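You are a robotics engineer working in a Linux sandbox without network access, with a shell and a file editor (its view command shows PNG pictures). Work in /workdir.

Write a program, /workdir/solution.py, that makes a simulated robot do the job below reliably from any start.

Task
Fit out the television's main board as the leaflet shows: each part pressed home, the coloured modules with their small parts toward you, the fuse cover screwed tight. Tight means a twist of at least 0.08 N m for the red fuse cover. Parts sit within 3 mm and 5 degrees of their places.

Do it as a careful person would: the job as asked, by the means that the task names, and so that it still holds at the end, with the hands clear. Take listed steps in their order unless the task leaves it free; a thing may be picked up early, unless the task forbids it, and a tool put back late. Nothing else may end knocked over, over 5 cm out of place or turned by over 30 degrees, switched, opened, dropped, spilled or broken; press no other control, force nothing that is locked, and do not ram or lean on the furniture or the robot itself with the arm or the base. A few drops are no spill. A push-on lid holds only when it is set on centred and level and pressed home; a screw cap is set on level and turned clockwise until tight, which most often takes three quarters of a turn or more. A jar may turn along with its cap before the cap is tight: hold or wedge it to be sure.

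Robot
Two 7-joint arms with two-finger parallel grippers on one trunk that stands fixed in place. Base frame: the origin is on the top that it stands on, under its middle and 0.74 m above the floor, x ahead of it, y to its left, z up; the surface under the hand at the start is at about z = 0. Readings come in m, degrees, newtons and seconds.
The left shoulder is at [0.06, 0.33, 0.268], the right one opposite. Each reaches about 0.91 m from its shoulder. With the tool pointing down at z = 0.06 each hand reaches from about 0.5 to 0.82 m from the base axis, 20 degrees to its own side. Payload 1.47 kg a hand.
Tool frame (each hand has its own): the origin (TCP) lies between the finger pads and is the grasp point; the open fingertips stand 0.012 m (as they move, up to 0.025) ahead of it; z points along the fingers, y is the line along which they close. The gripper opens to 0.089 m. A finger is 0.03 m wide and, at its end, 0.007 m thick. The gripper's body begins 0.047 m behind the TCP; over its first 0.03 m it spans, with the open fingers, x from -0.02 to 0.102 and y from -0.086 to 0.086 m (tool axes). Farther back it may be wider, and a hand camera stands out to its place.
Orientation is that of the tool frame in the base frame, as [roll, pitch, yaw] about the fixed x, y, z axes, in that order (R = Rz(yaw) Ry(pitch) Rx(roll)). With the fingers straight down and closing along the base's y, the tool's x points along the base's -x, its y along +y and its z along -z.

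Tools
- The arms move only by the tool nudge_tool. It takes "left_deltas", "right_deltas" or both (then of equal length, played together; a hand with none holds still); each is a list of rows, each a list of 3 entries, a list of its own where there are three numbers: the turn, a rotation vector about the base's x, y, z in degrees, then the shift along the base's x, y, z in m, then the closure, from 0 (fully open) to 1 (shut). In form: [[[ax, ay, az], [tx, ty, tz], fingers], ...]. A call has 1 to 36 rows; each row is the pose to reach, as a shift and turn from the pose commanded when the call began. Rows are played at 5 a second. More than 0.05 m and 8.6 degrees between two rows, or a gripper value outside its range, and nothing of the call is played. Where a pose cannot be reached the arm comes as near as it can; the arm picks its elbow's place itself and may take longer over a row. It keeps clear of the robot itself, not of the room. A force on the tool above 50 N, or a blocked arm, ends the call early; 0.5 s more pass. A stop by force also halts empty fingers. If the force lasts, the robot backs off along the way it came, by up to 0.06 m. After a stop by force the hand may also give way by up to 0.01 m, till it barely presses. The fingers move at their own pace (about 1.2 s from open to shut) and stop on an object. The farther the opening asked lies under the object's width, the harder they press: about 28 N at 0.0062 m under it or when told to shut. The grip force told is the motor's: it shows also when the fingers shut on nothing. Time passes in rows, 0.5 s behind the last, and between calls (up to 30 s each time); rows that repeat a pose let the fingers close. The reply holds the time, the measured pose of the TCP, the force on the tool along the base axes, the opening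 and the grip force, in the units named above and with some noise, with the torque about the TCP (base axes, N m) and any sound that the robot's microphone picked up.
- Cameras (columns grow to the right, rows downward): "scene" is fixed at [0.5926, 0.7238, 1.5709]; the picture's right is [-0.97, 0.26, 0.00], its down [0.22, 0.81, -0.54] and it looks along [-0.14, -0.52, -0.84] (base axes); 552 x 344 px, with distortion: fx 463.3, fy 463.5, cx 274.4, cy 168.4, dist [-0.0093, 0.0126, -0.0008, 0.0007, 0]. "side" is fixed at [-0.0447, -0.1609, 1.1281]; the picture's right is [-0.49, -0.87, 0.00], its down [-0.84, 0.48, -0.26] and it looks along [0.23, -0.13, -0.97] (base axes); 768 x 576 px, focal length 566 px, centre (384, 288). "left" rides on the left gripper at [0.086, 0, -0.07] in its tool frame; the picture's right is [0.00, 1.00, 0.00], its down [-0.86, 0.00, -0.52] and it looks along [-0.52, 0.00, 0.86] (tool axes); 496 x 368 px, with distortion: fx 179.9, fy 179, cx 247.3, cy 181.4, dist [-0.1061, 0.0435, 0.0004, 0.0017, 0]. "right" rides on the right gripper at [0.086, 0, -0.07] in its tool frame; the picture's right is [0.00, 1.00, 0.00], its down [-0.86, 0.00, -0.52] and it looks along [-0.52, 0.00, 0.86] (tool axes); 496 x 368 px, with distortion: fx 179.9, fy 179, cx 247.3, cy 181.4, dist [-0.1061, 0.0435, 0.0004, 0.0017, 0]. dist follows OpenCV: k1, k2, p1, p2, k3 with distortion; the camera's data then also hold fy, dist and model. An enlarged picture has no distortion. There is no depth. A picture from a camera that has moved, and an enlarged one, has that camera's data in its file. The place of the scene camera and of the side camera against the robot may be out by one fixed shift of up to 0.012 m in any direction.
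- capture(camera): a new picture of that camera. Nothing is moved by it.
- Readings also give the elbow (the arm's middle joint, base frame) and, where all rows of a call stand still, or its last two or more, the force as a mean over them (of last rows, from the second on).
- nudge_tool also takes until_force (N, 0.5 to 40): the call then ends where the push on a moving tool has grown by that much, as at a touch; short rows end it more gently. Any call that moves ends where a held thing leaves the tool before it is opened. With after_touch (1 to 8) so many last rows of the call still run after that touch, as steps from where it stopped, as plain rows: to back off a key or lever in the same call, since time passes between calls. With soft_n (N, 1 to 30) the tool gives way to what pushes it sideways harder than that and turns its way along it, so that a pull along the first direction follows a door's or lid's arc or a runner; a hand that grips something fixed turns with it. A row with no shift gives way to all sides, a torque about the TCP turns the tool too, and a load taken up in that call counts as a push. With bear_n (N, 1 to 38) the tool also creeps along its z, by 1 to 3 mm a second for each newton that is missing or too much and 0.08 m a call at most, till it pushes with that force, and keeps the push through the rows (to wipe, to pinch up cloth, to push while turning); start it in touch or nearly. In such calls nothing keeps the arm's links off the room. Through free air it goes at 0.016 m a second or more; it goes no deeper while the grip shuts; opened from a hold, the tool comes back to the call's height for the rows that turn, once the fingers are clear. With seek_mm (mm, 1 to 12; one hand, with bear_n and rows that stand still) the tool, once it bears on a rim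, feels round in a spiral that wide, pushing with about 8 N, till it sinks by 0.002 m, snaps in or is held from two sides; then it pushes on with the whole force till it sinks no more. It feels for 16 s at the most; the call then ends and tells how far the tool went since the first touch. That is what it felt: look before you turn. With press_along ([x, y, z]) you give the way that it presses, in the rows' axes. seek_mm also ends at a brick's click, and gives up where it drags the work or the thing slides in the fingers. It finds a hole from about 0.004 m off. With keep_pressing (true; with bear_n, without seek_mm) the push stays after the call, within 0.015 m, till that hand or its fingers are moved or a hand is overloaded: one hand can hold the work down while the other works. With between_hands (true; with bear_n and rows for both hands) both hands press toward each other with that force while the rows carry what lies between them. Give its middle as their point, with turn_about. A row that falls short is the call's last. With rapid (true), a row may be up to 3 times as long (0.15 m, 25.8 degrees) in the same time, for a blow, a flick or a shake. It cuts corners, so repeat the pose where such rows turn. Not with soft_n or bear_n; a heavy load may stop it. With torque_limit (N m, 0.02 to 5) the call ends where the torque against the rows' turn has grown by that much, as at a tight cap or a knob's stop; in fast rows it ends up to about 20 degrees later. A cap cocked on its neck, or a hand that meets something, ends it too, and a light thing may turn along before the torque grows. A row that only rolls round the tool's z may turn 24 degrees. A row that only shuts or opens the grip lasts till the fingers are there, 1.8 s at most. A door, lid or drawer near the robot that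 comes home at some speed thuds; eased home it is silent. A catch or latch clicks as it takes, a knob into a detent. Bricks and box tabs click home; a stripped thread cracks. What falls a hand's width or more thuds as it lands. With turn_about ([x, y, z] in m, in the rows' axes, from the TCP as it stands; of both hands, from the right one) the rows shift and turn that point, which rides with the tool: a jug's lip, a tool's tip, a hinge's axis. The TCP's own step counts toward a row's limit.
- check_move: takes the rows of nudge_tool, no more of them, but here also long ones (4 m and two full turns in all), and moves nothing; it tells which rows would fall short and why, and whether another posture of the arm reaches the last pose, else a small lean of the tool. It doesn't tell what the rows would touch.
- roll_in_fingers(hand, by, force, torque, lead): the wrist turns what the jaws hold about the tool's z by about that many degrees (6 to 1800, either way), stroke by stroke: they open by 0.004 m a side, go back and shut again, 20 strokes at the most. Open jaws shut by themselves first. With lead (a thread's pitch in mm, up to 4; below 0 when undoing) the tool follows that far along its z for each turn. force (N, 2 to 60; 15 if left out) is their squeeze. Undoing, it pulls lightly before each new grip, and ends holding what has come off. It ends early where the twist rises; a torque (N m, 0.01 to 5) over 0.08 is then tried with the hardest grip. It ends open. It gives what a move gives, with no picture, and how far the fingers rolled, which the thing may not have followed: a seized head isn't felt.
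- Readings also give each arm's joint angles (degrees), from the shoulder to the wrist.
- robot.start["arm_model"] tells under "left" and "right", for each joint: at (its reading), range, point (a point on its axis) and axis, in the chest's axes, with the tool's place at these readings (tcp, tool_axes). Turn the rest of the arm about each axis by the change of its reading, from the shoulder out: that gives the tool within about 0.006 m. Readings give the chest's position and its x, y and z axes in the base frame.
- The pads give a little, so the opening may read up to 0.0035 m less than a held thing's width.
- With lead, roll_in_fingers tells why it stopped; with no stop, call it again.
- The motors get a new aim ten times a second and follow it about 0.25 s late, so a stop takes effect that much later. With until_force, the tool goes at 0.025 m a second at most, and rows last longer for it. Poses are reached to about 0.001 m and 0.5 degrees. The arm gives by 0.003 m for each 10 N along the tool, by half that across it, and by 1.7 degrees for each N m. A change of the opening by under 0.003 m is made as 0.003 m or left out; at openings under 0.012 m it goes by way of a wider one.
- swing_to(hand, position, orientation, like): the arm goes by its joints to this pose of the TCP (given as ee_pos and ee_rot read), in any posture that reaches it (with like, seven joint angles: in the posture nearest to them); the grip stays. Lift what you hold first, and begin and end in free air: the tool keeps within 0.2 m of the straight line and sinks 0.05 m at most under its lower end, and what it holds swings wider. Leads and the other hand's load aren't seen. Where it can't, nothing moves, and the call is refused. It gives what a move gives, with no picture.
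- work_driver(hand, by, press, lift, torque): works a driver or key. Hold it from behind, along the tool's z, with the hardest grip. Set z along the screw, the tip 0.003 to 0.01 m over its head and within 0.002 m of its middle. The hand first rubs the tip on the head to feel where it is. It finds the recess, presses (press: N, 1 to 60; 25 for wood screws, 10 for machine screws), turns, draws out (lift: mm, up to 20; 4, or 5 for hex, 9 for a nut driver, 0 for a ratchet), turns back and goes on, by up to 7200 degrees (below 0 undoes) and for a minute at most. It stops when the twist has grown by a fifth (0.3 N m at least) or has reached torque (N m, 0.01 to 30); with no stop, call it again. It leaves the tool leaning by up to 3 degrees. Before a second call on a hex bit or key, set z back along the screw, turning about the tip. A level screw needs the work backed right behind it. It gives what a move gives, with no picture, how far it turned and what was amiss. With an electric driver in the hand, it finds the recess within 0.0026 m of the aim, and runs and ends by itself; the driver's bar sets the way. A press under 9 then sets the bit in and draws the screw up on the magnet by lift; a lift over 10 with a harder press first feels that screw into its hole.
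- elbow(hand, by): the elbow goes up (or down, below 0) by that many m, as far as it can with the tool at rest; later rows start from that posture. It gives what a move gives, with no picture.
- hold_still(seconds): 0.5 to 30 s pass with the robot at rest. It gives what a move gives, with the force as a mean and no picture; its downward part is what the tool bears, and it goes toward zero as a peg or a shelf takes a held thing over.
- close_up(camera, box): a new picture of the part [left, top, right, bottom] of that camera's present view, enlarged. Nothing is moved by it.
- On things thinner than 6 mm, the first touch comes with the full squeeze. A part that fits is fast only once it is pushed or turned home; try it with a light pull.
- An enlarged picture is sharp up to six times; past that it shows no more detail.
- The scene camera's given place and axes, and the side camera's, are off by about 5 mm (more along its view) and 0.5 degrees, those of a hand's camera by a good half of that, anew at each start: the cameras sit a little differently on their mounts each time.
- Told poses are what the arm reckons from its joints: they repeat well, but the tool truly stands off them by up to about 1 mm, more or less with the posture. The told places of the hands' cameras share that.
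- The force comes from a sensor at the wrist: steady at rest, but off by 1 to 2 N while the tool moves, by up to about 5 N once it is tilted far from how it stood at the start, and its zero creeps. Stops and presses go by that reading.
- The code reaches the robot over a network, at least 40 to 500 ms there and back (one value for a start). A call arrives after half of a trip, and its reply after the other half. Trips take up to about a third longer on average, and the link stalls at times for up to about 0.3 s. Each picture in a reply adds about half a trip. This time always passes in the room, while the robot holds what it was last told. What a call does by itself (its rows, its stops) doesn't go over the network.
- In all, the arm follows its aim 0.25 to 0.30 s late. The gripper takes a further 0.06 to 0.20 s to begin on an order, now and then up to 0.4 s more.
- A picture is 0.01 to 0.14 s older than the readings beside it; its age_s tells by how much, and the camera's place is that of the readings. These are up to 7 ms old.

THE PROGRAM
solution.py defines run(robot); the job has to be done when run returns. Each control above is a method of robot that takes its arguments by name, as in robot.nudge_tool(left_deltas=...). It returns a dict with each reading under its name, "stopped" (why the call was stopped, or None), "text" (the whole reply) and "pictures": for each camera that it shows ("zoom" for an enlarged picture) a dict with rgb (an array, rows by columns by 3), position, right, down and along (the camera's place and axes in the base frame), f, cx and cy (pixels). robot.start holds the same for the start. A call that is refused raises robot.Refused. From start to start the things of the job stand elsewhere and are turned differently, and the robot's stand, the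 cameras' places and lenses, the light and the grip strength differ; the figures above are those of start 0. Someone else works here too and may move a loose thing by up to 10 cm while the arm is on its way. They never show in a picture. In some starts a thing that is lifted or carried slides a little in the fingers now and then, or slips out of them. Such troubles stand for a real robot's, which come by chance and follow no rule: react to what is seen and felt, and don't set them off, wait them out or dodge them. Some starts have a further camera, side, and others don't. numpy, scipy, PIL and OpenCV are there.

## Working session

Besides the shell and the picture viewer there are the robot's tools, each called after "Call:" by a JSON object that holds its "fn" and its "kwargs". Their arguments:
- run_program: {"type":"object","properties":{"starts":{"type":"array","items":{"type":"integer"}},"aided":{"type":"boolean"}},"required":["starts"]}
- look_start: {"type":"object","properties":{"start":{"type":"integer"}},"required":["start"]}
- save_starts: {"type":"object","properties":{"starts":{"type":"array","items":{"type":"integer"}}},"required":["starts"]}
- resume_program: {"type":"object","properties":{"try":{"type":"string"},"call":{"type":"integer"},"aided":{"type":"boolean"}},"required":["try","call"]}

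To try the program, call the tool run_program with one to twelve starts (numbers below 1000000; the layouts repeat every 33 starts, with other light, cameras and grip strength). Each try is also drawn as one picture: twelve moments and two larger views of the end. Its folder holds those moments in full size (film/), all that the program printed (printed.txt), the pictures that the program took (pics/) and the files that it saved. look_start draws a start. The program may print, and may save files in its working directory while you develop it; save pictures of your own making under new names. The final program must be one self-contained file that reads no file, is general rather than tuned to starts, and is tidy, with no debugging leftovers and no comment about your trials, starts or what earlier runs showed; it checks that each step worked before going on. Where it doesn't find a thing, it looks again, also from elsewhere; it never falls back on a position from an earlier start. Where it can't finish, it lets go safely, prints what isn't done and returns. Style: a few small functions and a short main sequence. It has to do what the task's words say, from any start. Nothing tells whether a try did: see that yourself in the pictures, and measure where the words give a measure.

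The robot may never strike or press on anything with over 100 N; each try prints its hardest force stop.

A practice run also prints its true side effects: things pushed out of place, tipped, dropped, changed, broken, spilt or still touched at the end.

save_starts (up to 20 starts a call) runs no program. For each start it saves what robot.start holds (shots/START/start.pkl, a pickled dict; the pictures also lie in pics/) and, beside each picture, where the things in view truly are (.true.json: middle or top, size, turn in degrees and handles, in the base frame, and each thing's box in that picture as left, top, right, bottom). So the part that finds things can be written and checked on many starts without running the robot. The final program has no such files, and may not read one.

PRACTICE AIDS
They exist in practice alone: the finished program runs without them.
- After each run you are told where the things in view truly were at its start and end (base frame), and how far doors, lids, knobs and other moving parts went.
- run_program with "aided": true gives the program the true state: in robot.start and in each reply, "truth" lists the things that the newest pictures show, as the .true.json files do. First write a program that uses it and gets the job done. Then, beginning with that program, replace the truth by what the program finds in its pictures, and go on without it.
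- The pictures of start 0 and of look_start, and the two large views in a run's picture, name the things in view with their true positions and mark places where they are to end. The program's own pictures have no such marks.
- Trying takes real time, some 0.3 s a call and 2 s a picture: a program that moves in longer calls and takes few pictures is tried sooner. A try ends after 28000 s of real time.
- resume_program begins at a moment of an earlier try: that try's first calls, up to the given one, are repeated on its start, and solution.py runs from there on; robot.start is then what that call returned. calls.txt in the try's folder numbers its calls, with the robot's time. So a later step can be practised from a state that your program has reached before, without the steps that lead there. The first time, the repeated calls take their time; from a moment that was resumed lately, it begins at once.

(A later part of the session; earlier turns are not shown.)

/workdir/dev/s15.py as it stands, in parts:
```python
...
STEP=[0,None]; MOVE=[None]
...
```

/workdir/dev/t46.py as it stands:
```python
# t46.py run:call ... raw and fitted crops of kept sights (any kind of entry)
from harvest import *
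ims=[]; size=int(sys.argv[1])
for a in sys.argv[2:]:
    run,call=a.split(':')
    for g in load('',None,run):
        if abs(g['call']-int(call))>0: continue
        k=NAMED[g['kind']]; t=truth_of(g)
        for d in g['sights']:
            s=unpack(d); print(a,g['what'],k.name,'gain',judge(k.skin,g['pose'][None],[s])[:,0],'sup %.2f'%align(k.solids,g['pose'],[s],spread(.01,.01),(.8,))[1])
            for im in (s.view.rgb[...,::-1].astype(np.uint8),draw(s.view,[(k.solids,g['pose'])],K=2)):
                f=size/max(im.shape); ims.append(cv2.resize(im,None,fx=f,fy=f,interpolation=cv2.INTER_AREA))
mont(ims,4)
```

Call:
{"fn": "run_program", "kwargs": {"starts": [398,401,405,409,412,418,423,427], "aided": true}}

```text
start 398: the program ran to its end; ended at 2479 s after 1581 calls; force stops 0; side effects: none; picture: runs/026_start398/film.png
truly, at the start (base frame, m): long fuse middle [0.287, -0.325, 0.022], turned -90.0 degrees; copper shield can middle [0.5, 0.511, 0.027], turned 97.0 degrees; copper shield can middle [0.131, 0.475, 0.027], turned -122.0 degrees; red plug-in module middle [0.347, 0.342, 0.032], turned -90.0 degrees; yellow plug-in module middle [0.287, 0.428, 0.032], turned -90.0 degrees; blue plug-in module middle [0.407, 0.428, 0.032], turned -90.0 degrees; green plug-in module middle [0.407, 0.342, 0.032], turned -90.0 degrees; white plug-in module middle [0.347, 0.428, 0.032], turned -90.0 degrees; tuner module middle [0.406, 0.272, 0.012], turned -86.0 degrees; orange relay middle [0.131, -0.213, 0.009], turned 38.0 degrees; orange relay middle [0.666, -0.209, 0.009], turned 136.0 degrees; flyback transformer middle [0.353, -0.177, 0.022], turned -105.0 degrees; power transformer middle [0.399, -0.428, 0.018], turned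 -68.0 degrees; smoothing capacitor middle [0.505, -0.127, 0.012], turned 19.0 degrees; smoothing capacitor middle [0.422, -0.245, 0.013], turned 131.0 degrees; heat sink middle [0.483, -0.049, 0.009], turned 165.0 degrees
truly, at the end (base frame, m): long fuse middle [0.169, 0.119, 0.003], turned 0.0 degrees; copper shield can middle [0.5, 0.511, 0.027], turned 97.0 degrees; copper shield can middle [0.131, 0.475, 0.027], turned -122.0 degrees; red plug-in module middle [0.432, 0.185, 0.054], turned -90.0 degrees; yellow plug-in module middle [0.432, 0.118, 0.053], turned -91.0 degrees; blue plug-in module middle [0.432, 0.051, 0.054], turned -90.0 degrees; green plug-in module middle [0.365, 0.182, 0.054], turned -90.0 degrees; white plug-in module middle [0.365, 0.106, 0.054], turned -90.0 degrees; tuner module middle [0.403, 0.273, 0.012], turned -86.0 degrees; orange relay middle [0.131, -0.213, 0.009], turned 38.0 degrees; orange relay middle [0.666, -0.209, 0.009], turned 136.0 degrees; flyback transformer middle [0.353, -0.177, 0.022], turned -105.0 degrees; power transformer middle [0.399, -0.428, 0.018], turned -68.0 degrees; smoothing capacitor middle [0.505, -0.127, 0.012], turned 19.0 degrees; smoothing capacitor middle [0.422, -0.245, 0.013], turned 131.0 degrees; heat sink middle [0.483, -0.049, 0.009], turned 165.0 degrees

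start 401: the program ran to its end; ended at 2714 s after 1663 calls; force stops 0; side effects: none; picture: runs/026_start401/film.png
truly, at the start (base frame, m): long fuse middle [0.287, -0.475, 0.022], turned -90.0 degrees; copper shield can middle [0.188, 0.281, 0.027], turned -161.0 degrees; copper shield can middle [0.481, 0.196, 0.027], turned 1.0 degrees; red plug-in module middle [0.347, 0.192, 0.032], turned -90.0 degrees; yellow plug-in module middle [0.287, 0.278, 0.032], turned -90.0 degrees; blue plug-in module middle [0.407, 0.278, 0.032], turned -90.0 degrees; green plug-in module middle [0.407, 0.192, 0.032], turned -90.0 degrees; white plug-in module middle [0.347, 0.278, 0.032], turned -90.0 degrees; tuner module middle [0.212, -0.07, 0.009], turned 152.0 degrees; orange relay middle [0.434, -0.411, 0.009], turned 15.0 degrees; orange relay middle [0.188, -0.542, 0.009], turned 151.0 degrees; flyback transformer middle [0.607, -0.417, 0.016], turned 110.0 degrees; power transformer middle [0.523, -0.312, 0.018], turned 167.0 degrees; smoothing capacitor middle [0.493, -0.456, 0.012], turned -51.0 degrees; smoothing capacitor middle [0.216, -0.195, 0.012], turned -99.0 degrees; heat sink middle [0.422, -0.537, 0.009], turned -61.0 degrees
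truly, at the end (base frame, m): long fuse middle [0.34, -0.238, 0.044], turned -82.0 degrees; copper shield can middle [0.188, 0.281, 0.027], turned -161.0 degrees; copper shield can middle [0.483, 0.223, 0.027], turned -4.0 degrees; red plug-in module middle [0.432, 0.035, 0.054], turned -90.0 degrees; yellow plug-in module middle [0.432, -0.032, 0.054], turned -90.0 degrees; blue plug-in module middle [0.608, 0.23, 0.025], turned -110.0 degrees; green plug-in module middle [0.365, 0.032, 0.054], turned -90.0 degrees; white plug-in module middle [0.366, -0.045, 0.054], turned -90.0 degrees; tuner module middle [0.212, -0.07, 0.009], turned 152.0 degrees; orange relay middle [0.434, -0.411, 0.009], turned 15.0 degrees; orange relay middle [0.188, -0.542, 0.009], turned 151.0 degrees; flyback transformer middle [0.607, -0.417, 0.016], turned 110.0 degrees; power transformer middle [0.523, -0.312, 0.018], turned 167.0 degrees; smoothing capacitor middle [0.493, -0.456, 0.012], turned -51.0 degrees; smoothing capacitor middle [0.216, -0.195, 0.012], turned -99.0 degrees; heat sink middle [0.422, -0.537, 0.009], turned -61.0 degrees

start 405: the program ran to its end; ended at 3281 s after 1745 calls; force stops 0; side effects: none; picture: runs/026_start405/film.png
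truly, at the start (base frame, m): long fuse middle [0.187, -0.325, 0.022], turned -90.0 degrees; copper shield can middle [0.394, 0.371, 0.027], turned -27.0 degrees; copper shield can middle [0.387, 0.502, 0.027], turned -118.0 degrees; red plug-in module middle [0.247, 0.342, 0.032], turned -90.0 degrees; yellow plug-in module middle [0.187, 0.428, 0.032], turned -90.0 degrees; blue plug-in module middle [0.307, 0.428, 0.032], turned -90.0 degrees; green plug-in module middle [0.307, 0.342, 0.032], turned -90.0 degrees; white plug-in module middle [0.247, 0.428, 0.032], turned -90.0 degrees; tuner module middle [0.256, 0.514, 0.009], turned 167.0 degrees; orange relay middle [0.225, -0.269, 0.015], turned 122.0 degrees; orange relay middle [0.218, -0.141, 0.009], turned 47.0 degrees; flyback transformer middle [0.397, 0.095, 0.016], turned 72.0 degrees; power transformer middle [0.381, -0.297, 0.018], turned 36.0 degrees; smoothing capacitor middle [0.503, -0.339, 0.012], turned 60.0 degrees; smoothing capacitor middle [0.377, -0.162, 0.012], turned 163.0 degrees; heat sink middle [0.108, 0.063, 0.009], turned 31.0 degrees
truly, at the end (base frame, m): long fuse middle [0.194, 0.015, 0.046], turned -83.0 degrees; copper shield can middle [0.414, 0.415, 0.013], turned -66.0 degrees; copper shield can middle [0.387, 0.502, 0.027], turned -118.0 degrees; red plug-in module middle [0.333, 0.185, 0.054], turned -90.0 degrees; yellow plug-in module middle [0.332, 0.118, 0.054], turned -90.0 degrees; blue plug-in module middle [0.527, 0.321, 0.026], turned -18.0 degrees; green plug-in module middle [0.546, 0.419, 0.025], turned -70.0 degrees; white plug-in module middle [0.266, 0.105, 0.054], turned -89.0 degrees; tuner module middle [0.256, 0.514, 0.009], turned 167.0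 degrees; orange relay middle [0.225, -0.269, 0.015], turned 122.0 degrees; orange relay middle [0.218, -0.141, 0.009], turned 47.0 degrees; flyback transformer middle [0.397, 0.095, 0.016], turned 72.0 degrees; power transformer middle [0.381, -0.297, 0.018], turned 36.0 degrees; smoothing capacitor middle [0.503, -0.339, 0.012], turned 60.0 degrees; smoothing capacitor middle [0.377, -0.162, 0.012], turned 163.0 degrees; heat sink middle [0.108, 0.063, 0.009], turned 31.0 degrees

start 409: the program ran to its end; ended at 1989 s after 1061 calls; force stops 0; side effects: none; picture: runs/026_start409/film.png
truly, at the start (base frame, m): long fuse middle [0.287, -0.375, 0.022], turned -90.0 degrees; copper shield can middle [0.507, 0.129, 0.027], turned 151.0 degrees; copper shield can middle [0.166, 0.367, 0.027], turned -42.0 degrees; red plug-in module middle [0.347, 0.292, 0.032], turned -90.0 degrees; yellow plug-in module middle [0.287, 0.378, 0.032], turned -90.0 degrees; blue plug-in module middle [0.407, 0.378, 0.032], turned -90.0 degrees; green plug-in module middle [0.407, 0.292, 0.032], turned -90.0 degrees; white plug-in module middle [0.347, 0.378, 0.032], turned -90.0 degrees; tuner module middle [0.492, 0.358, 0.009], turned 166.0 degrees; orange relay middle [0.502, -0.12, 0.009], turned -104.0 degrees; orange relay middle [0.519, -0.184, 0.009], turned 52.0 degrees; flyback transformer middle [0.456, -0.323, 0.016], turned 94.0 degrees; power transformer middle [0.352, -0.421, 0.022], turned 34.0 degrees; smoothing capacitor middle [0.494, 0.004, 0.012], turned -39.0 degrees; smoothing capacitor middle [0.624, -0.282, 0.012], turned 2.0 degrees; heat sink middle [0.531, -0.059, 0.009], turned -81.0 degrees
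truly, at the end (base frame, m): long fuse middle [0.294, -0.035, 0.046], turned 109.0 degrees; copper shield can middle [0.507, 0.129, 0.027], turned 151.0 degrees; copper shield can middle [0.166, 0.367, 0.027], turned -42.0 degrees; red plug-in module middle [0.432, 0.135, 0.054], turned -91.0 degrees; yellow plug-in module middle [0.432, 0.068, 0.054], turned -90.0 degrees; blue plug-in module middle [0.433, 0.001, 0.054], turned -90.0 degrees; green plug-in module middle [0.365, 0.132, 0.054], turned -90.0 degrees; white plug-in module middle [0.366, 0.055, 0.054], turned -90.0 degrees; tuner module middle [0.492, 0.359, 0.009], turned 167.0 degrees; orange relay middle [0.502, -0.12, 0.009], turned -104.0 degrees; orange relay middle [0.519, -0.184, 0.009], turned 52.0 degrees; flyback transformer middle [0.456, -0.323, 0.016], turned 94.0 degrees; power transformer middle [0.352, -0.421, 0.022], turned 34.0 degrees; smoothing capacitor middle [0.511, 0.057, 0.013], turned -38.0 degrees; smoothing capacitor middle [0.624, -0.282, 0.012], turned 2.0 degrees; heat sink middle [0.531, -0.059, 0.009], turned -81.0 degrees

start 412: the program ran to its end; ended at 2739 s after 1742 calls; force stops 1, the hardest at 50 N; side effects: none; picture: runs/026_start412/film.png
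truly, at the start (base frame, m): long fuse middle [0.287, -0.325, 0.022], turned -90.0 degrees; copper shield can middle [0.464, 0.287, 0.027], turned 130.0 degrees; copper shield can middle [0.554, 0.453, 0.027], turned 49.0 degrees; red plug-in module middle [0.347, 0.342, 0.032], turned -90.0 degrees; yellow plug-in module middle [0.287, 0.428, 0.032], turned -90.0 degrees; blue plug-in module middle [0.407, 0.428, 0.032], turned -90.0 degrees; green plug-in module middle [0.407, 0.342, 0.032], turned -90.0 degrees; white plug-in module middle [0.347, 0.428, 0.032], turned -90.0 degrees; tuner module middle [0.15, 0.227, 0.009], turned -138.0 degrees; orange relay middle [0.501, 0.009, 0.009], turned -157.0 degrees; orange relay middle [0.204, 0.065, 0.009], turned 124.0 degrees; flyback transformer middle [0.529, -0.155, 0.016], turned 35.0 degrees; power transformer middle [0.188, -0.351, 0.018], turned 166.0 degrees; smoothing capacitor middle [0.501, 0.145, 0.012], turned -55.0 degrees; smoothing capacitor middle [0.636, -0.253, 0.012], turned -176.0 degrees; heat sink middle [0.46, -0.246, 0.009], turned -123.0 degrees
truly, at the end (base frame, m): long fuse middle [0.294, 0.015, 0.046], turned 0.0 degrees; copper shield can middle [0.464, 0.287, 0.027], turned 130.0 degrees; copper shield can middle [0.554, 0.453, 0.027], turned 49.0 degrees; red plug-in module middle [0.432, 0.185, 0.054], turned -91.0 degrees; yellow plug-in module middle [0.432, 0.118, 0.054], turned -90.0 degrees; blue plug-in module middle [0.431, 0.051, 0.054], turned -90.0 degrees; green plug-in module middle [0.365, 0.182, 0.054], turned -90.0 degrees; white plug-in module middle [0.374, 0.627, 0.006], turned -111.0 degrees; tuner module middle [0.15, 0.227, 0.009], turned -138.0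 degrees; orange relay middle [0.501, 0.009, 0.009], turned -157.0 degrees; orange relay middle [0.204, 0.065, 0.009], turned 124.0 degrees; flyback transformer middle [0.529, -0.155, 0.016], turned 35.0 degrees; power transformer middle [0.188, -0.351, 0.018], turned 166.0 degrees; smoothing capacitor middle [0.501, 0.145, 0.012], turned -55.0 degrees; smoothing capacitor middle [0.636, -0.253, 0.012], turned -176.0 degrees; heat sink middle [0.46, -0.246, 0.009], turned -123.0 degrees

start 418: the program ran to its end; ended at 2887 s after 1919 calls; force stops 0; side effects: yagi director2 was pushed out of place; picture: runs/026_start418/film.png
truly, at the start (base frame, m): long fuse middle [0.237, -0.475, 0.022], turned -90.0 degrees; copper shield can middle [0.413, 0.305, 0.027], turned 64.0 degrees; copper shield can middle [0.178, 0.193, 0.027], turned -28.0 degrees; red plug-in module middle [0.297, 0.192, 0.032], turned -90.0 degrees; yellow plug-in module middle [0.237, 0.278, 0.032], turned -90.0 degrees; blue plug-in module middle [0.357, 0.278, 0.032], turned -90.0 degrees; green plug-in module middle [0.357, 0.192, 0.032], turned -90.0 degrees; white plug-in module middle [0.297, 0.278, 0.032], turned -90.0 degrees; tuner module middle [0.466, -0.012, 0.009], turned 141.0 degrees; orange relay middle [0.182, 0.009, 0.009], turned -139.0 degrees; orange relay middle [0.131, -0.457, 0.009], turned -71.0 degrees; flyback transformer middle [0.407, -0.43, 0.016], turned -102.0 degrees; power transformer middle [0.553, -0.461, 0.018], turned 91.0 degrees; smoothing capacitor middle [0.246, -0.297, 0.012], turned 77.0 degrees; smoothing capacitor middle [0.447, -0.104, 0.012], turned 22.0 degrees; heat sink middle [0.498, -0.384, 0.009], turned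 -115.0 degrees
truly, at the end (base frame, m): copper shield can middle [0.413, 0.306, 0.027], turned 64.0 degrees; copper shield can middle [0.178, 0.193, 0.027], turned -28.0 degrees; red plug-in module middle [0.383, 0.035, 0.054], turned -90.0 degrees; yellow plug-in module middle [0.29, 0.463, 0.012], turned -112.0 degrees; blue plug-in module middle [0.382, -0.099, 0.054], turned -91.0 degrees; green plug-in module middle [0.315, 0.032, 0.054], turned -90.0 degrees; white plug-in module middle [0.315, -0.045, 0.054], turned -89.0 degrees; tuner module middle [0.468, -0.013, 0.009], turned 142.0 degrees; orange relay middle [0.182, 0.009, 0.009], turned -139.0 degrees; orange relay middle [0.131, -0.457, 0.009], turned -71.0 degrees; flyback transformer middle [0.407, -0.43, 0.016], turned -102.0 degrees; power transformer middle [0.553, -0.461, 0.018], turned 91.0 degrees; smoothing capacitor middle [0.246, -0.297, 0.012], turned 77.0 degrees; smoothing capacitor middle [0.446, -0.105, 0.012], turned 25.0 degrees; heat sink middle [0.498, -0.384, 0.009], turned -115.0 degrees; heat sink middle [0.44, -0.2, 0.009], turned 174.0 degrees

start 423: the program ran to its end; ended at 2793 s after 1481 calls; force stops 0; side effects: none; picture: runs/026_start423/film.png
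truly, at the start (base frame, m): long fuse middle [0.287, -0.325, 0.022], turned -90.0 degrees; copper shield can middle [0.504, 0.285, 0.027], turned -86.0 degrees; copper shield can middle [0.518, 0.166, 0.027], turned 103.0 degrees; red plug-in module middle [0.347, 0.342, 0.032], turned -90.0 degrees; yellow plug-in module middle [0.287, 0.428, 0.032], turned -90.0 degrees; blue plug-in module middle [0.407, 0.428, 0.032], turned -90.0 degrees; green plug-in module middle [0.407, 0.342, 0.032], turned -90.0 degrees; white plug-in module middle [0.347, 0.428, 0.032], turned -90.0 degrees; tuner module middle [0.324, 0.276, 0.013], turned 82.0 degrees; orange relay middle [0.547, -0.344, 0.009], turned 82.0 degrees; orange relay middle [0.344, -0.4, 0.009], turned 88.0 degrees; flyback transformer middle [0.249, -0.192, 0.019], turned -37.0 degrees; power transformer middle [0.414, -0.457, 0.018], turned 91.0 degrees; smoothing capacitor middle [0.512, -0.058, 0.012], turned 144.0 degrees; smoothing capacitor middle [0.098, -0.207, 0.012], turned -176.0 degrees; heat sink middle [0.481, -0.207, 0.009], turned 175.0 degrees
truly, at the end (base frame, m): long fuse middle [0.32, -0.14, 0.003], turned -85.0 degrees; copper shield can middle [0.51, 0.288, 0.027], turned -84.0 degrees; copper shield can middle [0.518, 0.166, 0.027], turned 103.0 degrees; red plug-in module middle [0.432, 0.185, 0.054], turned -90.0 degrees; yellow plug-in module middle [0.432, 0.118, 0.054], turned -91.0 degrees; blue plug-in module middle [0.432, 0.051, 0.054], turned -90.0 degrees; green plug-in module middle [0.568, 0.419, 0.005], turned 150.0 degrees; white plug-in module middle [0.364, 0.105, 0.054], turned -90.0 degrees; tuner module middle [0.324, 0.276, 0.013], turned 82.0 degrees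; orange relay middle [0.547, -0.344, 0.009], turned 82.0 degrees; orange relay middle [0.344, -0.4, 0.009], turned 88.0 degrees; flyback transformer middle [0.243, -0.187, 0.016], turned -12.0 degrees; power transformer middle [0.414, -0.457, 0.018], turned 91.0 degrees; smoothing capacitor middle [0.512, -0.058, 0.012], turned 144.0 degrees; smoothing capacitor middle [0.098, -0.207, 0.012], turned -176.0 degrees; heat sink middle [0.481, -0.207, 0.009], turned 175.0 degrees

start 427: the program ran to its end; ended at 3071 s after 1891 calls; force stops 0; side effects: none; picture: runs/026_start427/film.png
truly, at the start (base frame, m): long fuse middle [0.287, -0.525, 0.022], turned -90.0 degrees; copper shield can middle [0.578, 0.119, 0.027], turned -12.0 degrees; copper shield can middle [0.504, -0.078, 0.027], turned -49.0 degrees; red plug-in module middle [0.347, 0.142, 0.032], turned -90.0 degrees; yellow plug-in module middle [0.287, 0.228, 0.032], turned -90.0 degrees; blue plug-in module middle [0.407, 0.228, 0.032], turned -90.0 degrees; green plug-in module middle [0.407, 0.142, 0.032], turned -90.0 degrees; white plug-in module middle [0.347, 0.228, 0.032], turned -90.0 degrees; tuner module middle [0.113, 0.128, 0.009], turned -55.0 degrees; orange relay middle [0.166, -0.375, 0.009], turned 84.0 degrees; orange relay middle [0.293, -0.617, 0.009], turned -176.0 degrees; flyback transformer middle [0.185, -0.45, 0.016], turned -135.0 degrees; power transformer middle [0.442, -0.543, 0.018], turned 91.0 degrees; smoothing capacitor middle [0.186, -0.126, 0.012], turned 61.0 degrees; smoothing capacitor middle [0.4, -0.355, 0.012], turned 77.0 degrees; heat sink middle [0.509, -0.207, 0.009], turned -63.0 degrees
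truly, at the end (base frame, m): long fuse middle [0.294, -0.185, 0.046], turned -176.0 degrees; copper shield can middle [0.578, 0.119, 0.027], turned -12.0 degrees; copper shield can middle [0.504, -0.078, 0.027], turned -49.0 degrees; red plug-in module middle [0.399, 0.511, 0.023], turned -99.0 degrees; yellow plug-in module middle [0.38, 0.393, 0.005], turned 11.0 degrees; blue plug-in module middle [0.432, -0.149, 0.054], turned -90.0 degrees; green plug-in module middle [0.365, -0.018, 0.054], turned -90.0 degrees; white plug-in module middle [0.365, -0.095, 0.054], turned -89.0 degrees; tuner module middle [0.113, 0.128, 0.009], turned -55.0 degrees; orange relay middle [0.166, -0.375, 0.009], turned 84.0 degrees; orange relay middle [0.293, -0.617, 0.009], turned -176.0 degrees; flyback transformer middle [0.185, -0.45, 0.016], turned -135.0 degrees; power transformer middle [0.442, -0.543, 0.018], turned 91.0 degrees; smoothing capacitor middle [0.186, -0.126, 0.012], turned 61.0 degrees; smoothing capacitor middle [0.51, -0.402, 0.013], turned 110.0 degrees; heat sink middle [0.509, -0.207, 0.009], turned -63.0 degrees
```

```bash
cd /workdir; for d in runs/026*; do echo "$d $(grep OUTCOME $d/log.txt | sed 's/.*OUTCOME //; s/ module//' | cut -c1-40 | tr '\n' ';')"; done; cat runs/026*/log.txt | grep SETBACK | sed 's/.*SETBACK //; s/blue\|yellow\|red\|white\|green/X/; s/left\|right/A/' | cut -c1-70 | sort | uniq -c | sort -rn | head -20
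```

```text
runs/026_start398 blue ok 443;yellow ok 104;red ok 184;white ok 464;green ok 180;fuse FAILED 706 ;
runs/026_start401 blue FAILED 701 ;yellow ok 203;red ok 304;white ok 146;green ok 273;fuse FAILED 705 ;
runs/026_start405 blue FAILED 704 ;yellow ok 580;red ok 272;white ok 286;green FAILED 746 ;fuse ok 190;
runs/026_start409 blue ok 207;yellow ok 220;red ok 198;white ok 222;green ok 200;fuse ok 478;
runs/026_start412 blue ok 143;yellow ok 217;red ok 306;white FAILED 702 ;green ok 437;fuse ok 544;
runs/026_start418 blue ok 272;yellow FAILED 708 ;red ok 393;white ok 165;green ok 220;fuse FAILED 705 ;
runs/026_start423 blue ok 220;yellow ok 209;red ok 314;white ok 165;green FAILED 763 ;fuse FAILED 702 ;
runs/026_start427 blue ok 198;yellow FAILED 704 ;red FAILED 700 ;white ok 390;green ok 134;fuse ok 526;
     47 the X module slipped out of the fingers
     10 the fingers didn't close well on the fuse
      9 the fuse slipped out of the fingers
      5 the A hand is caught: stopped in row 1 (right hand): the force on the 
      5 no X module is to be found
      3 the X module won't stay where it is put
      3 the A arm can't get there: no clear way
      2 the fuse isn't where it was
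      2 the X module isn't where it was
      2 the A hand met something: stopped in row 3 (left hand): the force on t
      2 swing_to was refused: it found no way there; nothing moved
      1 the fuse can't be brought anywhere
      1 the A hand is caught: stopped in row 2 (left hand): the held thing lef
      1 the A hand is caught: stopped in row 1 (left hand): the held thing lef
      1 no fuse is to be found
```

```bash
cd /workdir; cat > dev/step.sh <<'E'
#!/bin/bash
# step.sh run word [width]: the log of one step, short
awk -v w="$2" '/==== STEP/{on=index($0,w)} on' runs/$1/log.txt | grep -v 'touch_down\|survey\|line_up' | sed 's/ module//g; s/  */ /g; s/T\[[^]]*\][^]]*\][^]]*\]//2g' | awk '/NOTHING/{n++; if(n>3) next} !/NOTHING/{n=0} 1' | cut -c1-${3:-150}
E
chmod +x dev/step.sh; dev/step.sh 026_start401 blue | head -24; echo; dev/step.sh 026_start405 blue | head -30
```

```text
 244 372 ==== STEP 0 blue
 254 388 inspect blue modu [408 278 32] -> [408. 277.3 31.4] z[ 0 0 100] y[ 0 100 0] T[blue p [ 1. -0.7 -0.6] -90.0 0 [0.007, 0.056]] (blu:0.64)
 254 388 first_move left stopovers 0 cost 1.3 lean 0/0 w 12.0 open 26/26 tool [-0. -0. 59.] to [433.3 -99.6 29.1]
 263 405 take sup 0.76 refined [-0.2 0.4 0.9 -0.1 -0.1 0.1] opening 12.0
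 265 412 DROP mode 1 blue at [107.2 204.4 183.9]
 266 414 . nudge_tool None ['heard: thud']
 267 415 SETBACK the blue slipped out of the fingers
 267 415 FORGET blue [408. 278. 32.] carry
 282 438 inspect(3s) shield ca [482 196 27] -> [481.8 224.7 27.2] z[ 0 0 100] y[-99 15 0] T[copper [ 0.8 -0.3 0.2] -8.0 0 [0.0, 0.055]] (blu:0.52 shi:
 294 456 inspect(2s) blue modu [445 186 8] -> [445.9 187.1 10. ] z[ 7 100 -1] y[ 98 -7 -18] T[blue p [ 0.9 -0.9 0. ] 176.0 91 [0.0, 0.021]] (blu:0.60)
 304 471 inspect blue modu [446 187 10] -> [445.9 187.1 10.3] z[ 7 100 -1] y[ 98 -7 -17] T[blue p [ 0.9 -0.9 0.3] 176.0 91 [0.0, 0.021]] (blu:0.63)
 304 471 first_move right stopovers 3 cost 2.2 lean 0/0 w 62.0 open 76/76 tool [17.2 -3. 24.4] to [181.6 107.5 10.3]
 315 492 take sup 0.68 refined [-0.4 0. 1.3 0.8 0.7 -0.4] opening 22.0
 319 499 check_hold sup 0.68 0.07 0.07 0.10 change [-0.3 0.1 0.1 -0. 0.8 0.1] z[-43 90 0] 
 336 528 inspect(2s) blue modu [170 130 16] -> [185.7 127.8 6. ] z[ 75 -65 12] y[65 76 0] T[blue p [-5.3 4.8 0. ] -131.0 90 [0.0, 0.012]] (blu:0.30 bl
 336 528 first_move left stopovers 0 cost 7.4 lean 38/45 w 46.0 open 60/60 tool [-22.5 0. 54.5] to [433.3 -99.6 29.1]
 346 548 take sup 0.31 refined [-0.7 1.5 0.6 -0.2 0.2 -0.1] opening 44.0
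 356 567 check_hold sup 0.31 0.23 0.35 0.36 change [2. 0. 2. 0. 5.9 0.1] z[10 0 99] T[blue p [ -0.9 0.2 -11.2] -90.0 177 [0.058, 0.108]]
 366 581 press nosnap -2.7:4 -2.8:8 -2.9:12 -3.2:14 -2.9:1 xy [1. 0.1] left [-0.2 0. 0.9]
 369 589 check_hold sup 0.43 0.41 0.45 0.39 change [ 1.5 -0. -1. -0.1 2. 0.1] z[ 4 -1 100] T[blue p [ -0.5 -0.6 -12.2] -90.0 179 [0.062, 0.112]]
 375 597 press nosnap -3.0:0 xy [0. 0.1] left [0.1 0. 0.1]
 378 605 check_hold sup 0.55 0.34 0.37 0.32 change [ 0.6 0.4 -0.2 -0.2 0.7 0.1] z[ 1 -1 100] T[blue p [ 0.1 0.4 -12.1] -90.0 177 [0.062, 0.112]]
 384 614 press nosnap -3.3:0 xy [0. 0.] left [-0.1 -0.2 0.1]
 387 621 check_hold sup 0.49 0.38 0.43 0.41 change [ 0.2 0.2 0.1 -0.1 0.4 -0.1] z[ 1 0 100] T[blue p [ 0.3 0.3 -12.8] -90.0 177 [0.063, 0.113]]

 283 498 ==== STEP 0 blue
 292 513 inspect blue modu [307 429 31] -> [307.1 428.7 31.2] z[ 0 0 100] y[ 0 100 0] T[blue p [ 0.1 0.7 -0.8] -90.0 0 [0.007, 0.056]] (blu:0.54)
 292 513 first_move left stopovers 0 cost 1.3 lean 0/0 w 12.0 open 26/26 tool [-0. -0. 62.] to [332.3 51.3 28.6]
 301 531 take sup 0.69 refined [ 0.4 -0.1 1.1 0.2 -0.1 -0.1] opening 12.0
 303 538 DROP mode 1 blue at [111.7 246.7 174.5]
 304 540 . nudge_tool None ['heard: thud']
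 305 541 SETBACK the blue slipped out of the fingers
 305 541 FORGET blue [307. 429. 32.] carry
 320 567 inspect blue modu [342 362 4] -> [344.7 362. 10.5] z[27 96 -5] y[ 95 -28 -15] T[blue p [ 0.7 0. -0.5] 164.0 93 [0.0, 0.021]] (blu:0.58)
 330 583 inspect(2s) blue modu [345 362 10] -> [344.7 361.9 10.4] z[27 96 -5] y[ 95 -28 -15] T[blue p [ 0.7 -0.1 -0.6] 164.0 93 [0.0, 0.021]] (blu:0.6
 330 583 first_move left stopovers 3 cost 1.6 lean 0/0 w 66.0 open 80/80 tool [21.3 -3.3 23.5] to [507.1 422.4 11.7]
 338 602 take sup 0.69 refined [-0.1 0.4 0.5 -0.1 -0.8 -0.3] opening 32.1
 339 607 SETBACK the blue slipped out of the fingers
 339 607 FORGET blue [345. 362. 11.] carry
 351 633 inspect(2s) green mod [307 342 31] -> [286.4 319.9 10.7] z[-100 6 4] y[ 6 100 -1] T[green [-0.6 -0.1 -5.3] -93.0 99 [0.006, 0.025]] (gre:0.40
 361 652 inspect(2s) white mod [247 429 31] -> [226.8 430.1 17.1] z[-100 2 0] y[ 2 100 0] T[white [-0.2 1.1 1.1] -91.0 99 [0.006, 0.025]] (whi:0.50 wh
 372 671 inspect shield ca [394 371 27] -> [413.9 407.4 12.6] z[90 44 0] y[ 44 -90 0] T[copper [ 0.9 0.4 -0.4] -64.0 90 [0.0, 0.025]] (shi:0.67)
 384 688 inspect(3s) blue modu [274 376 11] -> [275.6 373.9 16.5] z[-11 -99 7] y[-95 12 28] T[blue p [ 0.6 -0.1 -0.5] -7.0 86 [0.003, 0.031]] (blu:0.2
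 393 704 inspect(3s) blue modu [276 374 16] -> [275.7 373.9 16.1] z[-11 -99 7] y[-95 12 27] T[blue p [ 0.7 -0.1 -0.9] -7.0 86 [0.003, 0.031]] (blu:0.5
 393 704 first_move left stopovers 3 cost 2.9 lean 15/15 w 50.0 open 64/64 tool [17.7 4.3 14.9] to [510.4 474.4 9.2]
 402 725 take sup 0.66 refined [ 0.4 1.3 2.9 0.7 -0.2 -0. ] opening 44.0
 403 726 . nudge_tool stopped in row 1 (left hand): the held thing left the tool; the commanded p []
 403 726 SETBACK the left hand is caught: stopped in row 1 (left hand): the held thing left the tool; the commanded pose is now the measured one
 403 726 move_on left stopovers 3 cost 0.7 lean 14/14 w 44.0 open 0/58 tool [18.1 4.4 15.1] to [490.4 494.4 9.6]
 404 732 SETBACK the blue slipped out of the fingers
 404 732 FORGET blue [276. 375. 19.] carry
 406 736 . nudge_tool None ['heard: thud']
 426 770 inspect blue modu [332 51 53] -> NOTHING ()
 498 890 inspect blue modu [332 51 53] -> NOTHING ()
 569 1012 inspect blue modu [332 51 53] -> NOTHING ()
```

```bash
cd /workdir; dev/step.sh 026_start401 blue 130| sed -n '25,50p'; echo; dev/step.sh 026_start405 green 130| head -24
```

```text
 394 631 press nosnap -4.3:2 -4.2:1 xy [0. 0.] left [ 0.2 -0.1 0.6]
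 398 635 looks_seated True sup 0.34 misfit [0.7 0.1 3.1] 
 398 635 insert(3s) RESULT blue False
 410 652 inspect(2s) blue modu [ 433 -100 54] -> [433.3 -99.9 60. ] z[ 0 0 -100] y[ 0 100 0] (blu:0.51 blu*:0.51)
 410 652 first_move(6s) left stopovers 3 cost 0.8 lean 15/15 w 14.0 open 28/28 tool [-0. 4.4 8. ] to [611.1 249.1 49. ]
 421 679 take sup 0.54 refined [ 0.4 -0.6 -0.3 0.5 0.5 -0.6] opening 9.2
 425 687 check_hold sup 0.54 0.37 0.36 0.36 change [-0.6 0.2 -0.7 1.6 -0.2 -0.8] z[ -3 0 -100] T[blue p [ 0.9 -0.8 0.2] -90.0 177 
 442 717 inspect(3s) blue modu [611 249 25] -> [610.1 249.6 24.5] z[ 0 0 -100] y[ 1 100 0] T[blue p [ 1.1 -0.4 -0.5] -90.0 180 [0.
 442 717 first_move(2s) left stopovers 3 cost 0.7 lean 0/0 w 14.0 open 28/28 tool [-0. 0. 7.4] to [651. 229. 49.]
 451 737 take sup 0.55 refined [-0.4 -0. 0.5 0. -0.8 -0.2] opening 8.8
 454 744 check_hold sup 0.55 0.36 0.38 0.31 change [ 0.1 -0.3 -0.3 0.2 -0.5 -0.2] z[ 0 0 -100] T[blue p [ 1.5 -0.6 0.8] -90.0 177 
 470 773 inspect(2s) blue modu [652 228 25] -> [649.2 228.4 25.2] z[ 1 0 -100] y[ 1 100 0] T[blue p [ 1.2 -0.6 0.2] -90.0 180 [0.0
 470 773 first_move(2s) left stopovers 3 cost 0.6 lean 15/15 w 14.0 open 28/28 tool [-0.1 4.4 8. ] to [610.9 229. 49.1]
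 479 791 take sup 0.52 refined [-0. 0.8 0.5 -0.1 -0.4 0.3] opening 9.2
 482 797 check_hold sup 0.52 0.41 0.41 0.25 change [ 1. 0.5 0.8 -0.1 -0. -0.1] z[ 0 0 -100] T[blue p [1.7 0. 0.3] -90.0 177 [0.109
 497 822 inspect(2s) blue modu [612 229 25] -> [608.7 228.2 24.5] z[ 0 0 -100] y[ 0 100 0] T[blue p [ 0.7 -0.8 -0.5] -90.0 180 [0.
 497 822 first_move(2s) left stopovers 3 cost 0.6 lean 0/0 w 20.0 open 34/34 tool [-0. -0. 7.4] to [631.1 229. 49. ]
 506 840 take sup 0.52 refined [ 0.2 0.8 0.2 0.2 -0.1 -0.3] opening 8.8
 509 846 check_hold sup 0.52 0.18 0.20 0.22 change [-0.1 0. -0.3 0.1 -0.2 0.3] z[ 0 0 -100] T[blue p [1.5 0. 0.7] -100.0 177 [0.10
 524 871 inspect(2s) blue modu [632 228 25] -> [629.2 228.6 24.5] z[ 0 0 -100] y[17 98 0] T[blue p [ 1.2 -0.4 -0.5] -100.0 180 [0.
 524 871 first_move(2s) left stopovers 3 cost 0.6 lean 0/0 w 14.0 open 28/28 tool [-0. 0. 7.4] to [631.1 249. 49.1]
 533 890 take sup 0.50 refined [ 0.1 -0.5 0.2 0.1 0.5 -0. ] opening 8.8
 536 896 check_hold sup 0.50 0.36 0.41 0.34 change [ 0.3 0. -0.5 0.1 -0.2 0.1] z[ 0 0 -100] T[blue p [ 2. -1.1 0.2] -100.0 177 [0.
 552 925 inspect(3s) blue modu [631 249 26] -> [628.5 249.2 24.5] z[ 0 0 -100] y[18 98 0] T[blue p [ 1.5 -0.8 -0.5] -100.0 180 [0.
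 552 925 first_move(2s) left stopovers 3 cost 0.6 lean 0/0 w 14.0 open 28/28 tool [0. 0. 7.4] to [611.1 249.1 49. ]
 561 945 take sup 0.53 refined [-0.6 0.1 0.7 -0.1 -1. 0.2] opening 8.8

1278 2340 ==== STEP 4 green
1291 2365 inspect(2s) green mod [287 319 16] -> [286.9 319.3 15.6] z[-99 0 -15] y[ 0 100 0] T[green [ 0.9 0.3 -0.4] -90.0 99 [0.00
1291 2365 first_move left stopovers 1 cost 2.8 lean 21/30 w 46.0 open 60/60 tool [23. -0. 41.] to [522.4 541.2 6. ]
1299 2383 take sup 0.65 refined [ 0.8 0.4 0.8 -0.2 -0.2 -0.1] opening 46.1
1301 2390 DROP mode 2 green at [155.8 324.7 171.5]
1302 2392 . nudge_tool None ['heard: thud, thud']
1303 2394 SETBACK the green slipped out of the fingers
1303 2394 FORGET green [288. 320. 16.] carry
1321 2423 inspect(2s) green mod [437 250 20] -> [431.3 255. 24.6] z[ 0 0 -100] y[ 8 100 0] T[green [-0.7 -0. -0.4] -95.0 180 [0.0,
1329 2436 inspect(2s) green mod [431 255 25] -> [431.9 254.9 24.3] z[ 0 0 -100] y[ 8 100 0] T[green [-0.1 -0.1 -0.7] -95.0 180 [0.
1329 2436 first_move(2s) left stopovers 3 cost 1.2 lean 15/15 w 16.0 open 30/30 tool [-0.4 -4.4 8. ] to [550.1 419.9 49. ]
1337 2456 SETBACK the left hand met something: stopped in row 3 (left hand): the force on the tool changed by as much as was asked
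1337 2456 FORGET green [432. 254. 24.] carry
1354 2482 inspect(2s) green mod [432 255 25] -> [431.7 255.6 24.2] z[ 0 0 -100] y[ 8 100 0] T[green [-0.3 0.6 -0.8] -95.0 180 [0.0
1362 2497 inspect(2s) green mod [432 256 24] -> [431.7 254.9 24.1] z[ 0 0 -100] y[ 8 100 0] T[green [-0.3 -0.1 -0.9] -95.0 180 [0.
1362 2497 first_move(2s) left stopovers 3 cost 1.4 lean 15/15 w 18.0 open 32/32 tool [ 0.4 -4.4 8. ] to [550.1 439.9 49. ]
1372 2519 take sup 0.57 refined [ 0.2 0.4 0.9 0.2 0.5 -0.1] opening 9.2
1378 2535 check_hold sup 0.57 0.29 0.32 0.35 change [ 0.6 0.4 -0. 0.5 -0.8 0.2] z[ 0 -2 -100] T[green [-0.7 -1.4 -0. ] 110.0 177 [
1395 2566 inspect green mod [550 440 25] -> [553.4 442.7 24.2] z[ 0 0 -100] y[ 35 -94 0] T[green [ 0.4 -0.3 -0.8] 110.0 180 [0.0, 
1395 2566 first_move left stopovers 3 cost 0.5 lean 0/0 w 20.0 open 34/34 tool [0. 0. 7.4] to [550. 419.9 49.1]
1404 2586 take sup 0.58 refined [-0.4 0.5 0.1 0. 0. 0.4] opening 8.8
1407 2593 check_hold sup 0.58 0.19 0.21 0.22 change [-0.7 -0.4 -0.3 0.1 0.2 -0.1] z[ 1 0 -100] T[green [-1. -1.2 0.2] 150.0 177 [0
1424 2624 inspect(2s) green mod [551 419 25] -> [553.3 422.7 23.9] z[ 0 0 -100] y[ 87 -50 0] T[green [ 0.3 -0.3 -1.1] 150.0 180 [0
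1424 2624 first_move left stopovers 3 cost 0.5 lean 0/0 w 20.0 open 34/34 tool [-0.1 0. 7.4] to [550.1 440. 49. ]
```

```bash
cd /workdir; export OMP_NUM_THREADS=1; timeout 300 python3 dev/t46.py 220 026_start401:294 026_start401:336 026_start405:320 026_start405:393
```

```text
026_start401:294 free blue module gain [5736.15 1825.29] sup 0.58
026_start401:294 free blue module gain [8021.61 2346.89] sup 0.63
026_start401:336 free blue module gain [5595.42 2417.27] sup 0.32
026_start401:336 free blue module gain [5880.9  2225.92] sup 0.29
026_start405:320 free blue module gain [6824.14 2101.96] sup 0.63
026_start405:320 free blue module gain [7314.99 2185.99] sup 0.54
026_start405:393 free blue module gain [7223.52 2163.67] sup 0.51
026_start405:393 free blue module gain [8025.48 2432.79] sup 0.50
```

View /workdir/dev/m.png

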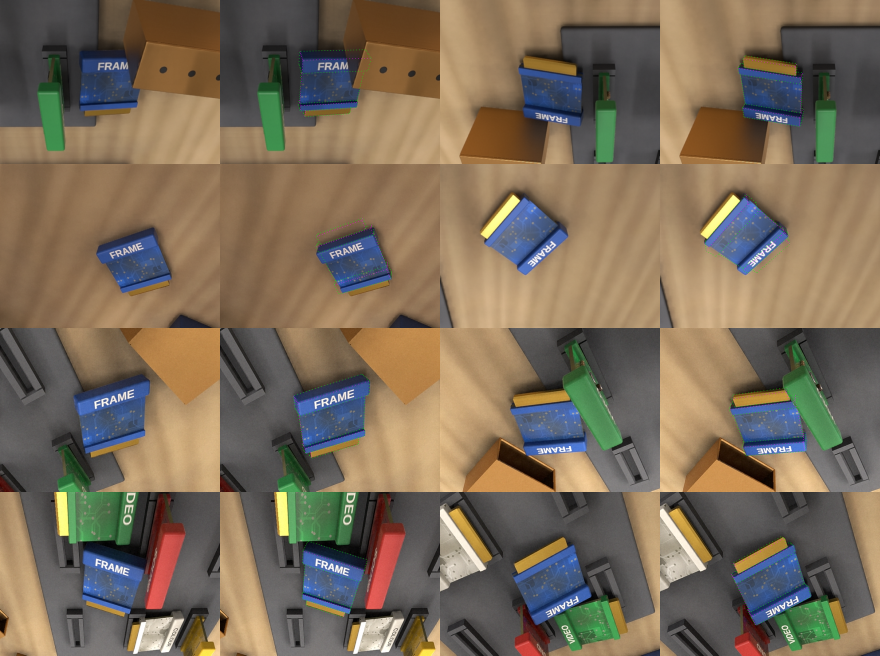

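```bash
cd /workdir; for a in "412 white" "418 yellow" "423 green" "427 yellow" "427 red"; do set -- $a; echo "--- $a"; dev/step.sh 026_start$1 $2 140 | sed -n '/DROP/,$p' | grep -v FORGET | head -13; done
```

```text
--- 412 white
 680 1081 DROP mode 0 white at [-13.4 368.5 173. ]
 682 1083 SETBACK the white slipped out of the fingers
 702 1113 inspect(3s) white mod [365 105 53] -> NOTHING (whi:0.30 whi*:0.29)
 722 1140 inspect white mod [343 -30 31] -> NOTHING ()
 730 1149 inspect white mod [348 -22 53] -> NOTHING ()
 817 1279 inspect capacitor [501 144 12] -> [500.8 144.3 12.2] z[-82 -58 0] y[-58 82 0] T[smooth [-0.2 -0.7 0.2] -55.0 90 [0.0, 0.024]] (cap
 829 1294 inspect(2s) white mod [ 709 -140 23] -> NOTHING (whi:0.27 whi*:0.32)
 835 1302 inspect(2s) white mod [ 733 -140 26] -> NOTHING (whi:0.09 whi*:0.16)
 846 1319 inspect(2s) white mod [ 687 -140 25] -> NOTHING (whi:0.33 whi*:0.32)
 961 1488 inspect capacitor [501 144 12] -> [500.7 144.5 12.2] z[-82 -57 0] y[-57 82 0] T[smooth [-0.3 -0.5 0.2] -55.0 90 [0.0, 0.024]] (cap
 977 1510 inspect(2s) relay [501 8 9] -> [501. 7.9 9.1] z[-39 92 1] y[-92 -39 2] T[orange [ 0. -1.1 0.1] -157.0 90 [0.0, 0.018]] (rel:0.60)
 984 1520 inspect(2s) capacitor [501 144 12] -> [500.5 144.5 12.1] z[-83 -56 0] y[-56 83 0] T[smooth [-0.5 -0.5 0.1] -55.0 90 [0.0, 0.024]] 
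1000 1540 inspect white mod [365 105 53] -> NOTHING ()
--- 418 yellow
 478 733 DROP mode 1 yellow at [ 16.1 351.5 188.2]
 479 734 . nudge_tool None ['heard: thud']
 480 736 SETBACK the yellow slipped out of the fingers
 503 769 inspect yellow mo [383 -32 53] -> NOTHING ()
 550 840 inspect(2s) green mod [390 188 8] -> [390.6 187.5 8.4] z[100 -3 -9] y[ 3 100 0] T[green [ 0.6 -0.5 0.4] -92.0 95 [0.0, 0.017]] (gre
 613 937 inspect yellow mo [383 -32 53] -> NOTHING ()
 704 1058 inspect yellow mo [383 -32 53] -> NOTHING ()
 718 1077 inspect(2s) white mod [298 277 32] -> [297.7 277.6 32. ] z[ 0 0 100] y[ 0 100 0] T[white [ 0.7 -0.4 -0. ] -90.0 0 [0.007, 0.056]] 
 722 1083 SETBACK no yellow is to be found
 739 1107 inspect(2s) white mod [299 277 28] -> [297.8 277.5 32.1] z[ 0 0 100] y[ 0 100 0] T[white [ 0.8 -0.5 0.1] -90.0 0 [0.007, 0.056]] (
 751 1125 inspect(2s) green mod [376 196 32] -> [390.6 187.6 8.2] z[100 -3 -9] y[ 3 100 0] T[green [ 0.6 -0.4 0.2] -92.0 95 [0.0, 0.017]] (g
 767 1151 inspect fuse [ 239 -476 20] -> [ 237.4 -475.4 23.1] z[ 0 0 100] y[ 0 100 0] T[long f [ 0.4 -0.4 1.1] -90.0 0 [0.006, 0.038]] (fus:
 790 1185 inspect(5s) shield ca [177 194 26] -> [177.6 192.1 27.1] z[ 0 0 100] y[ 88 -47 0] T[copper [-0.4 -0.9 0.1] -28.0 0 [0.0, 0.055]] (
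--- 423 green
 816 1359 DROP mode 1 green at [148.6 327.5 136.5]
 817 1360 . nudge_tool None ['heard: thud']
 818 1362 SETBACK the green slipped out of the fingers
 833 1387 inspect(2s) green mod [503 370 6] -> [501.9 370.2 5. ] z[-99 12 8] y[-12 -99 0] T[green [-0.1 0.2 -0. ] 83.0 86 [-0.003, 0.013]] (
 841 1402 inspect(3s) green mod [502 370 5] -> [501.8 369.8 5.5] z[-99 11 8] y[-12 -99 0] T[green [-0.2 -0.2 0.5] 83.0 86 [-0.003, 0.013]] (
 841 1402 first_move(64s) left stopovers 3 cost 1.6 lean 0/0 w 64.0 open 78/78 tool [-17. -0.1 25.9] to [552. 469.8 3. ]
 849 1445 take sup 0.71 refined [ 0.1 0.4 0.8 -0.2 0. -0.1] opening 61.6
 852 1452 check_hold sup 0.71 0.60 0.60 0.42 change [-0.3 -1.3 0.3 0.3 -0.1 -0.6] z[-91 -40 8] T[green [0.2 0.7 1.2] 114.0 86 [0.106, 0.122]
 867 1477 inspect(2s) green mod [530 460 6] -> [529.7 459.5 5.2] z[-91 -41 8] y[ 41 -91 0] T[green [-0.3 -0.5 0.2] 114.0 86 [-0.003, 0.013]]
 867 1477 first_move(58s) left stopovers 3 cost 1.5 lean 0/0 w 54.0 open 68/68 tool [-19. -0.1 26. ] to [543.8 459.9 3. ]
 876 1522 take sup 0.77 refined [-0.1 0.3 0.8 -0.3 0.4 0. ] opening 48.9
 879 1529 check_hold sup 0.77 0.31 0.32 0.29 change [ 0.7 0.2 0.8 -0. 1. 0.4] z[-59 -80 8] T[green [-1.3 1.2 1.7] 140.0 86 [0.105, 0.121]]
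 894 1553 inspect green mod [530 440 6] -> [530.7 438.8 5.3] z[-64 -77 8] y[ 77 -64 0] T[green [-0.3 -0.2 0.3] 140.0 86 [-0.003, 0.013]] (gr
--- 427 yellow
 390 653 DROP mode 2 yellow at [ 62.1 283.4 223.7]
 391 654 . nudge_tool None ['heard: thud']
 392 656 SETBACK the yellow slipped out of the fingers
 417 693 inspect yellow mo [432 -83 53] -> NOTHING ()
 519 863 inspect(2s) heat sink [ 508 -208 10] -> [ 508.2 -208.4 9.6] z[-89 -45 1] y[-45 89 0] T[heat s [-0.8 -1.4 0.6] -63.0 90 [0.0, 0.018]
 536 888 inspect yellow mo [432 -83 53] -> NOTHING ()
 549 905 inspect(2s) heat sink [ 508 -208 10] -> [ 508.1 -208.4 9.8] z[-89 -45 1] y[-45 89 0] T[heat s [-0.9 -1.4 0.8] -63.0 90 [0.0, 0.018]
 589 964 inspect(2s) heat sink [ 508 -208 10] -> [ 508.4 -208.5 9.7] z[-89 -46 1] y[-46 89 0] T[heat s [-0.6 -1.5 0.7] -63.0 90 [0.0, 0.018]
 608 991 inspect(2s) heat sink [ 508 -208 10] -> [ 508.3 -208.5 9.8] z[-89 -45 1] y[-45 89 0] T[heat s [-0.7 -1.5 0.8] -63.0 90 [0.0, 0.018]
 625 1013 inspect heat sink [ 508 -209 10] -> [ 508.3 -208.5 9.7] z[-89 -46 1] y[ 46 -89 0] T[heat s [-0.7 -1.5 0.7] -63.0 90 [0.0, 0.018]] 
 640 1036 inspect(3s) heat sink [ 508 -208 10] -> [ 508.1 -208.5 9.6] z[-89 -45 2] y[-45 89 1] T[heat s [-0.9 -1.5 0.6] -63.0 90 [0.0, 0.018
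 653 1057 inspect yellow mo [432 -83 53] -> NOTHING ()
 660 1067 SETBACK no yellow is to be found
--- 427 red
 840 1353 DROP mode 0 red at [-12.5 282.4 169.7]
 842 1355 SETBACK the red slipped out of the fingers
 864 1391 inspect capacitor [ 183 -129 8] -> [ 185.3 -126.4 12.8] z[ 87 -49 0] y[-49 -87 0] T[smooth [-0.7 -0.4 0.8] 61.0 90 [0.0, 0.024]] (
 872 1401 inspect red modul [432 -15 53] -> NOTHING ()
 896 1442 inspect flyback t [ 188 -447 15] -> [ 184.1 -450.7 16. ] z[-70 71 0] y[71 70 0] T[flybac [-0.9 -0.7 -0. ] -135.0 90 [0.0, 0.031]] 
 904 1454 inspect(2s) relay [ 163 -381 5] -> [ 165.5 -375.7 9.6] z[100 -10 1] y[ 10 100 0] T[orange [-0.5 -0.7 0.6] 84.0 90 [0.0, 0.018]] (r
 916 1474 inspect(5s) relay [ 293 -624 7] -> [ 292.4 -617.9 9.4] z[ -7 100 1] y[-100 -7 0] T[orange [-0.6 -0.9 0.4] -176.0 90 [0.0, 0.018]] 
1000 1605 inspect red modul [432 -15 53] -> NOTHING ()
1032 1654 inspect capacitor [ 185 -126 13] -> [ 185.6 -126.5 12.6] z[ 87 -49 0] y[-49 -87 0] T[smooth [-0.4 -0.5 0.6] 61.0 90 [0.0, 0.024]] 
1066 1704 inspect(2s) heat sink [ 508 -208 10] -> [ 508.2 -208.4 9.6] z[-89 -45 1] y[ 45 -89 0] T[heat s [-0.8 -1.4 0.6] -63.0 90 [0.0, 0.01
1088 1737 inspect(2s) heat sink [ 508 -208 10] -> [ 508.2 -208.4 9.7] z[-89 -45 1] y[ 45 -89 0] T[heat s [-0.8 -1.4 0.7] -63.0 90 [0.0, 0.01
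1100 1756 inspect red modul [432 -15 53] -> NOTHING ()
1114 1774 inspect(2s) heat sink [ 508 -208 10] -> [ 508.1 -208.5 9.7] z[-89 -45 1] y[-45 89 0] T[heat s [-0.9 -1.5 0.7] -63.0 90 [0.0, 0.018
```

```bash
cd /workdir; ls runs/026_start418/ runs/026_start418/film; python3 - <<'E'
import cv2,numpy as np,glob
ims=[cv2.imread(sorted(glob.glob(f'/workdir/runs/026_start{s}/film/*'))[-1]) for s in (418,427)]
print([i.shape for i in ims])
E
```

```text
runs/026_start418/:
calls.txt
film
film.png
log.txt
pics
printed.txt
rec.pkl
sights.pkl
solution.py

runs/026_start418/film:
00_0s.png
01_76s.png
02_160s.png
03_250s.png
04_475s.png
05_724s.png
06_989s.png
07_1352s.png
08_1852s.png
09_2162s.png
10_2526s.png
11_2887s.png
[(400, 640, 3), (400, 640, 3)]
```

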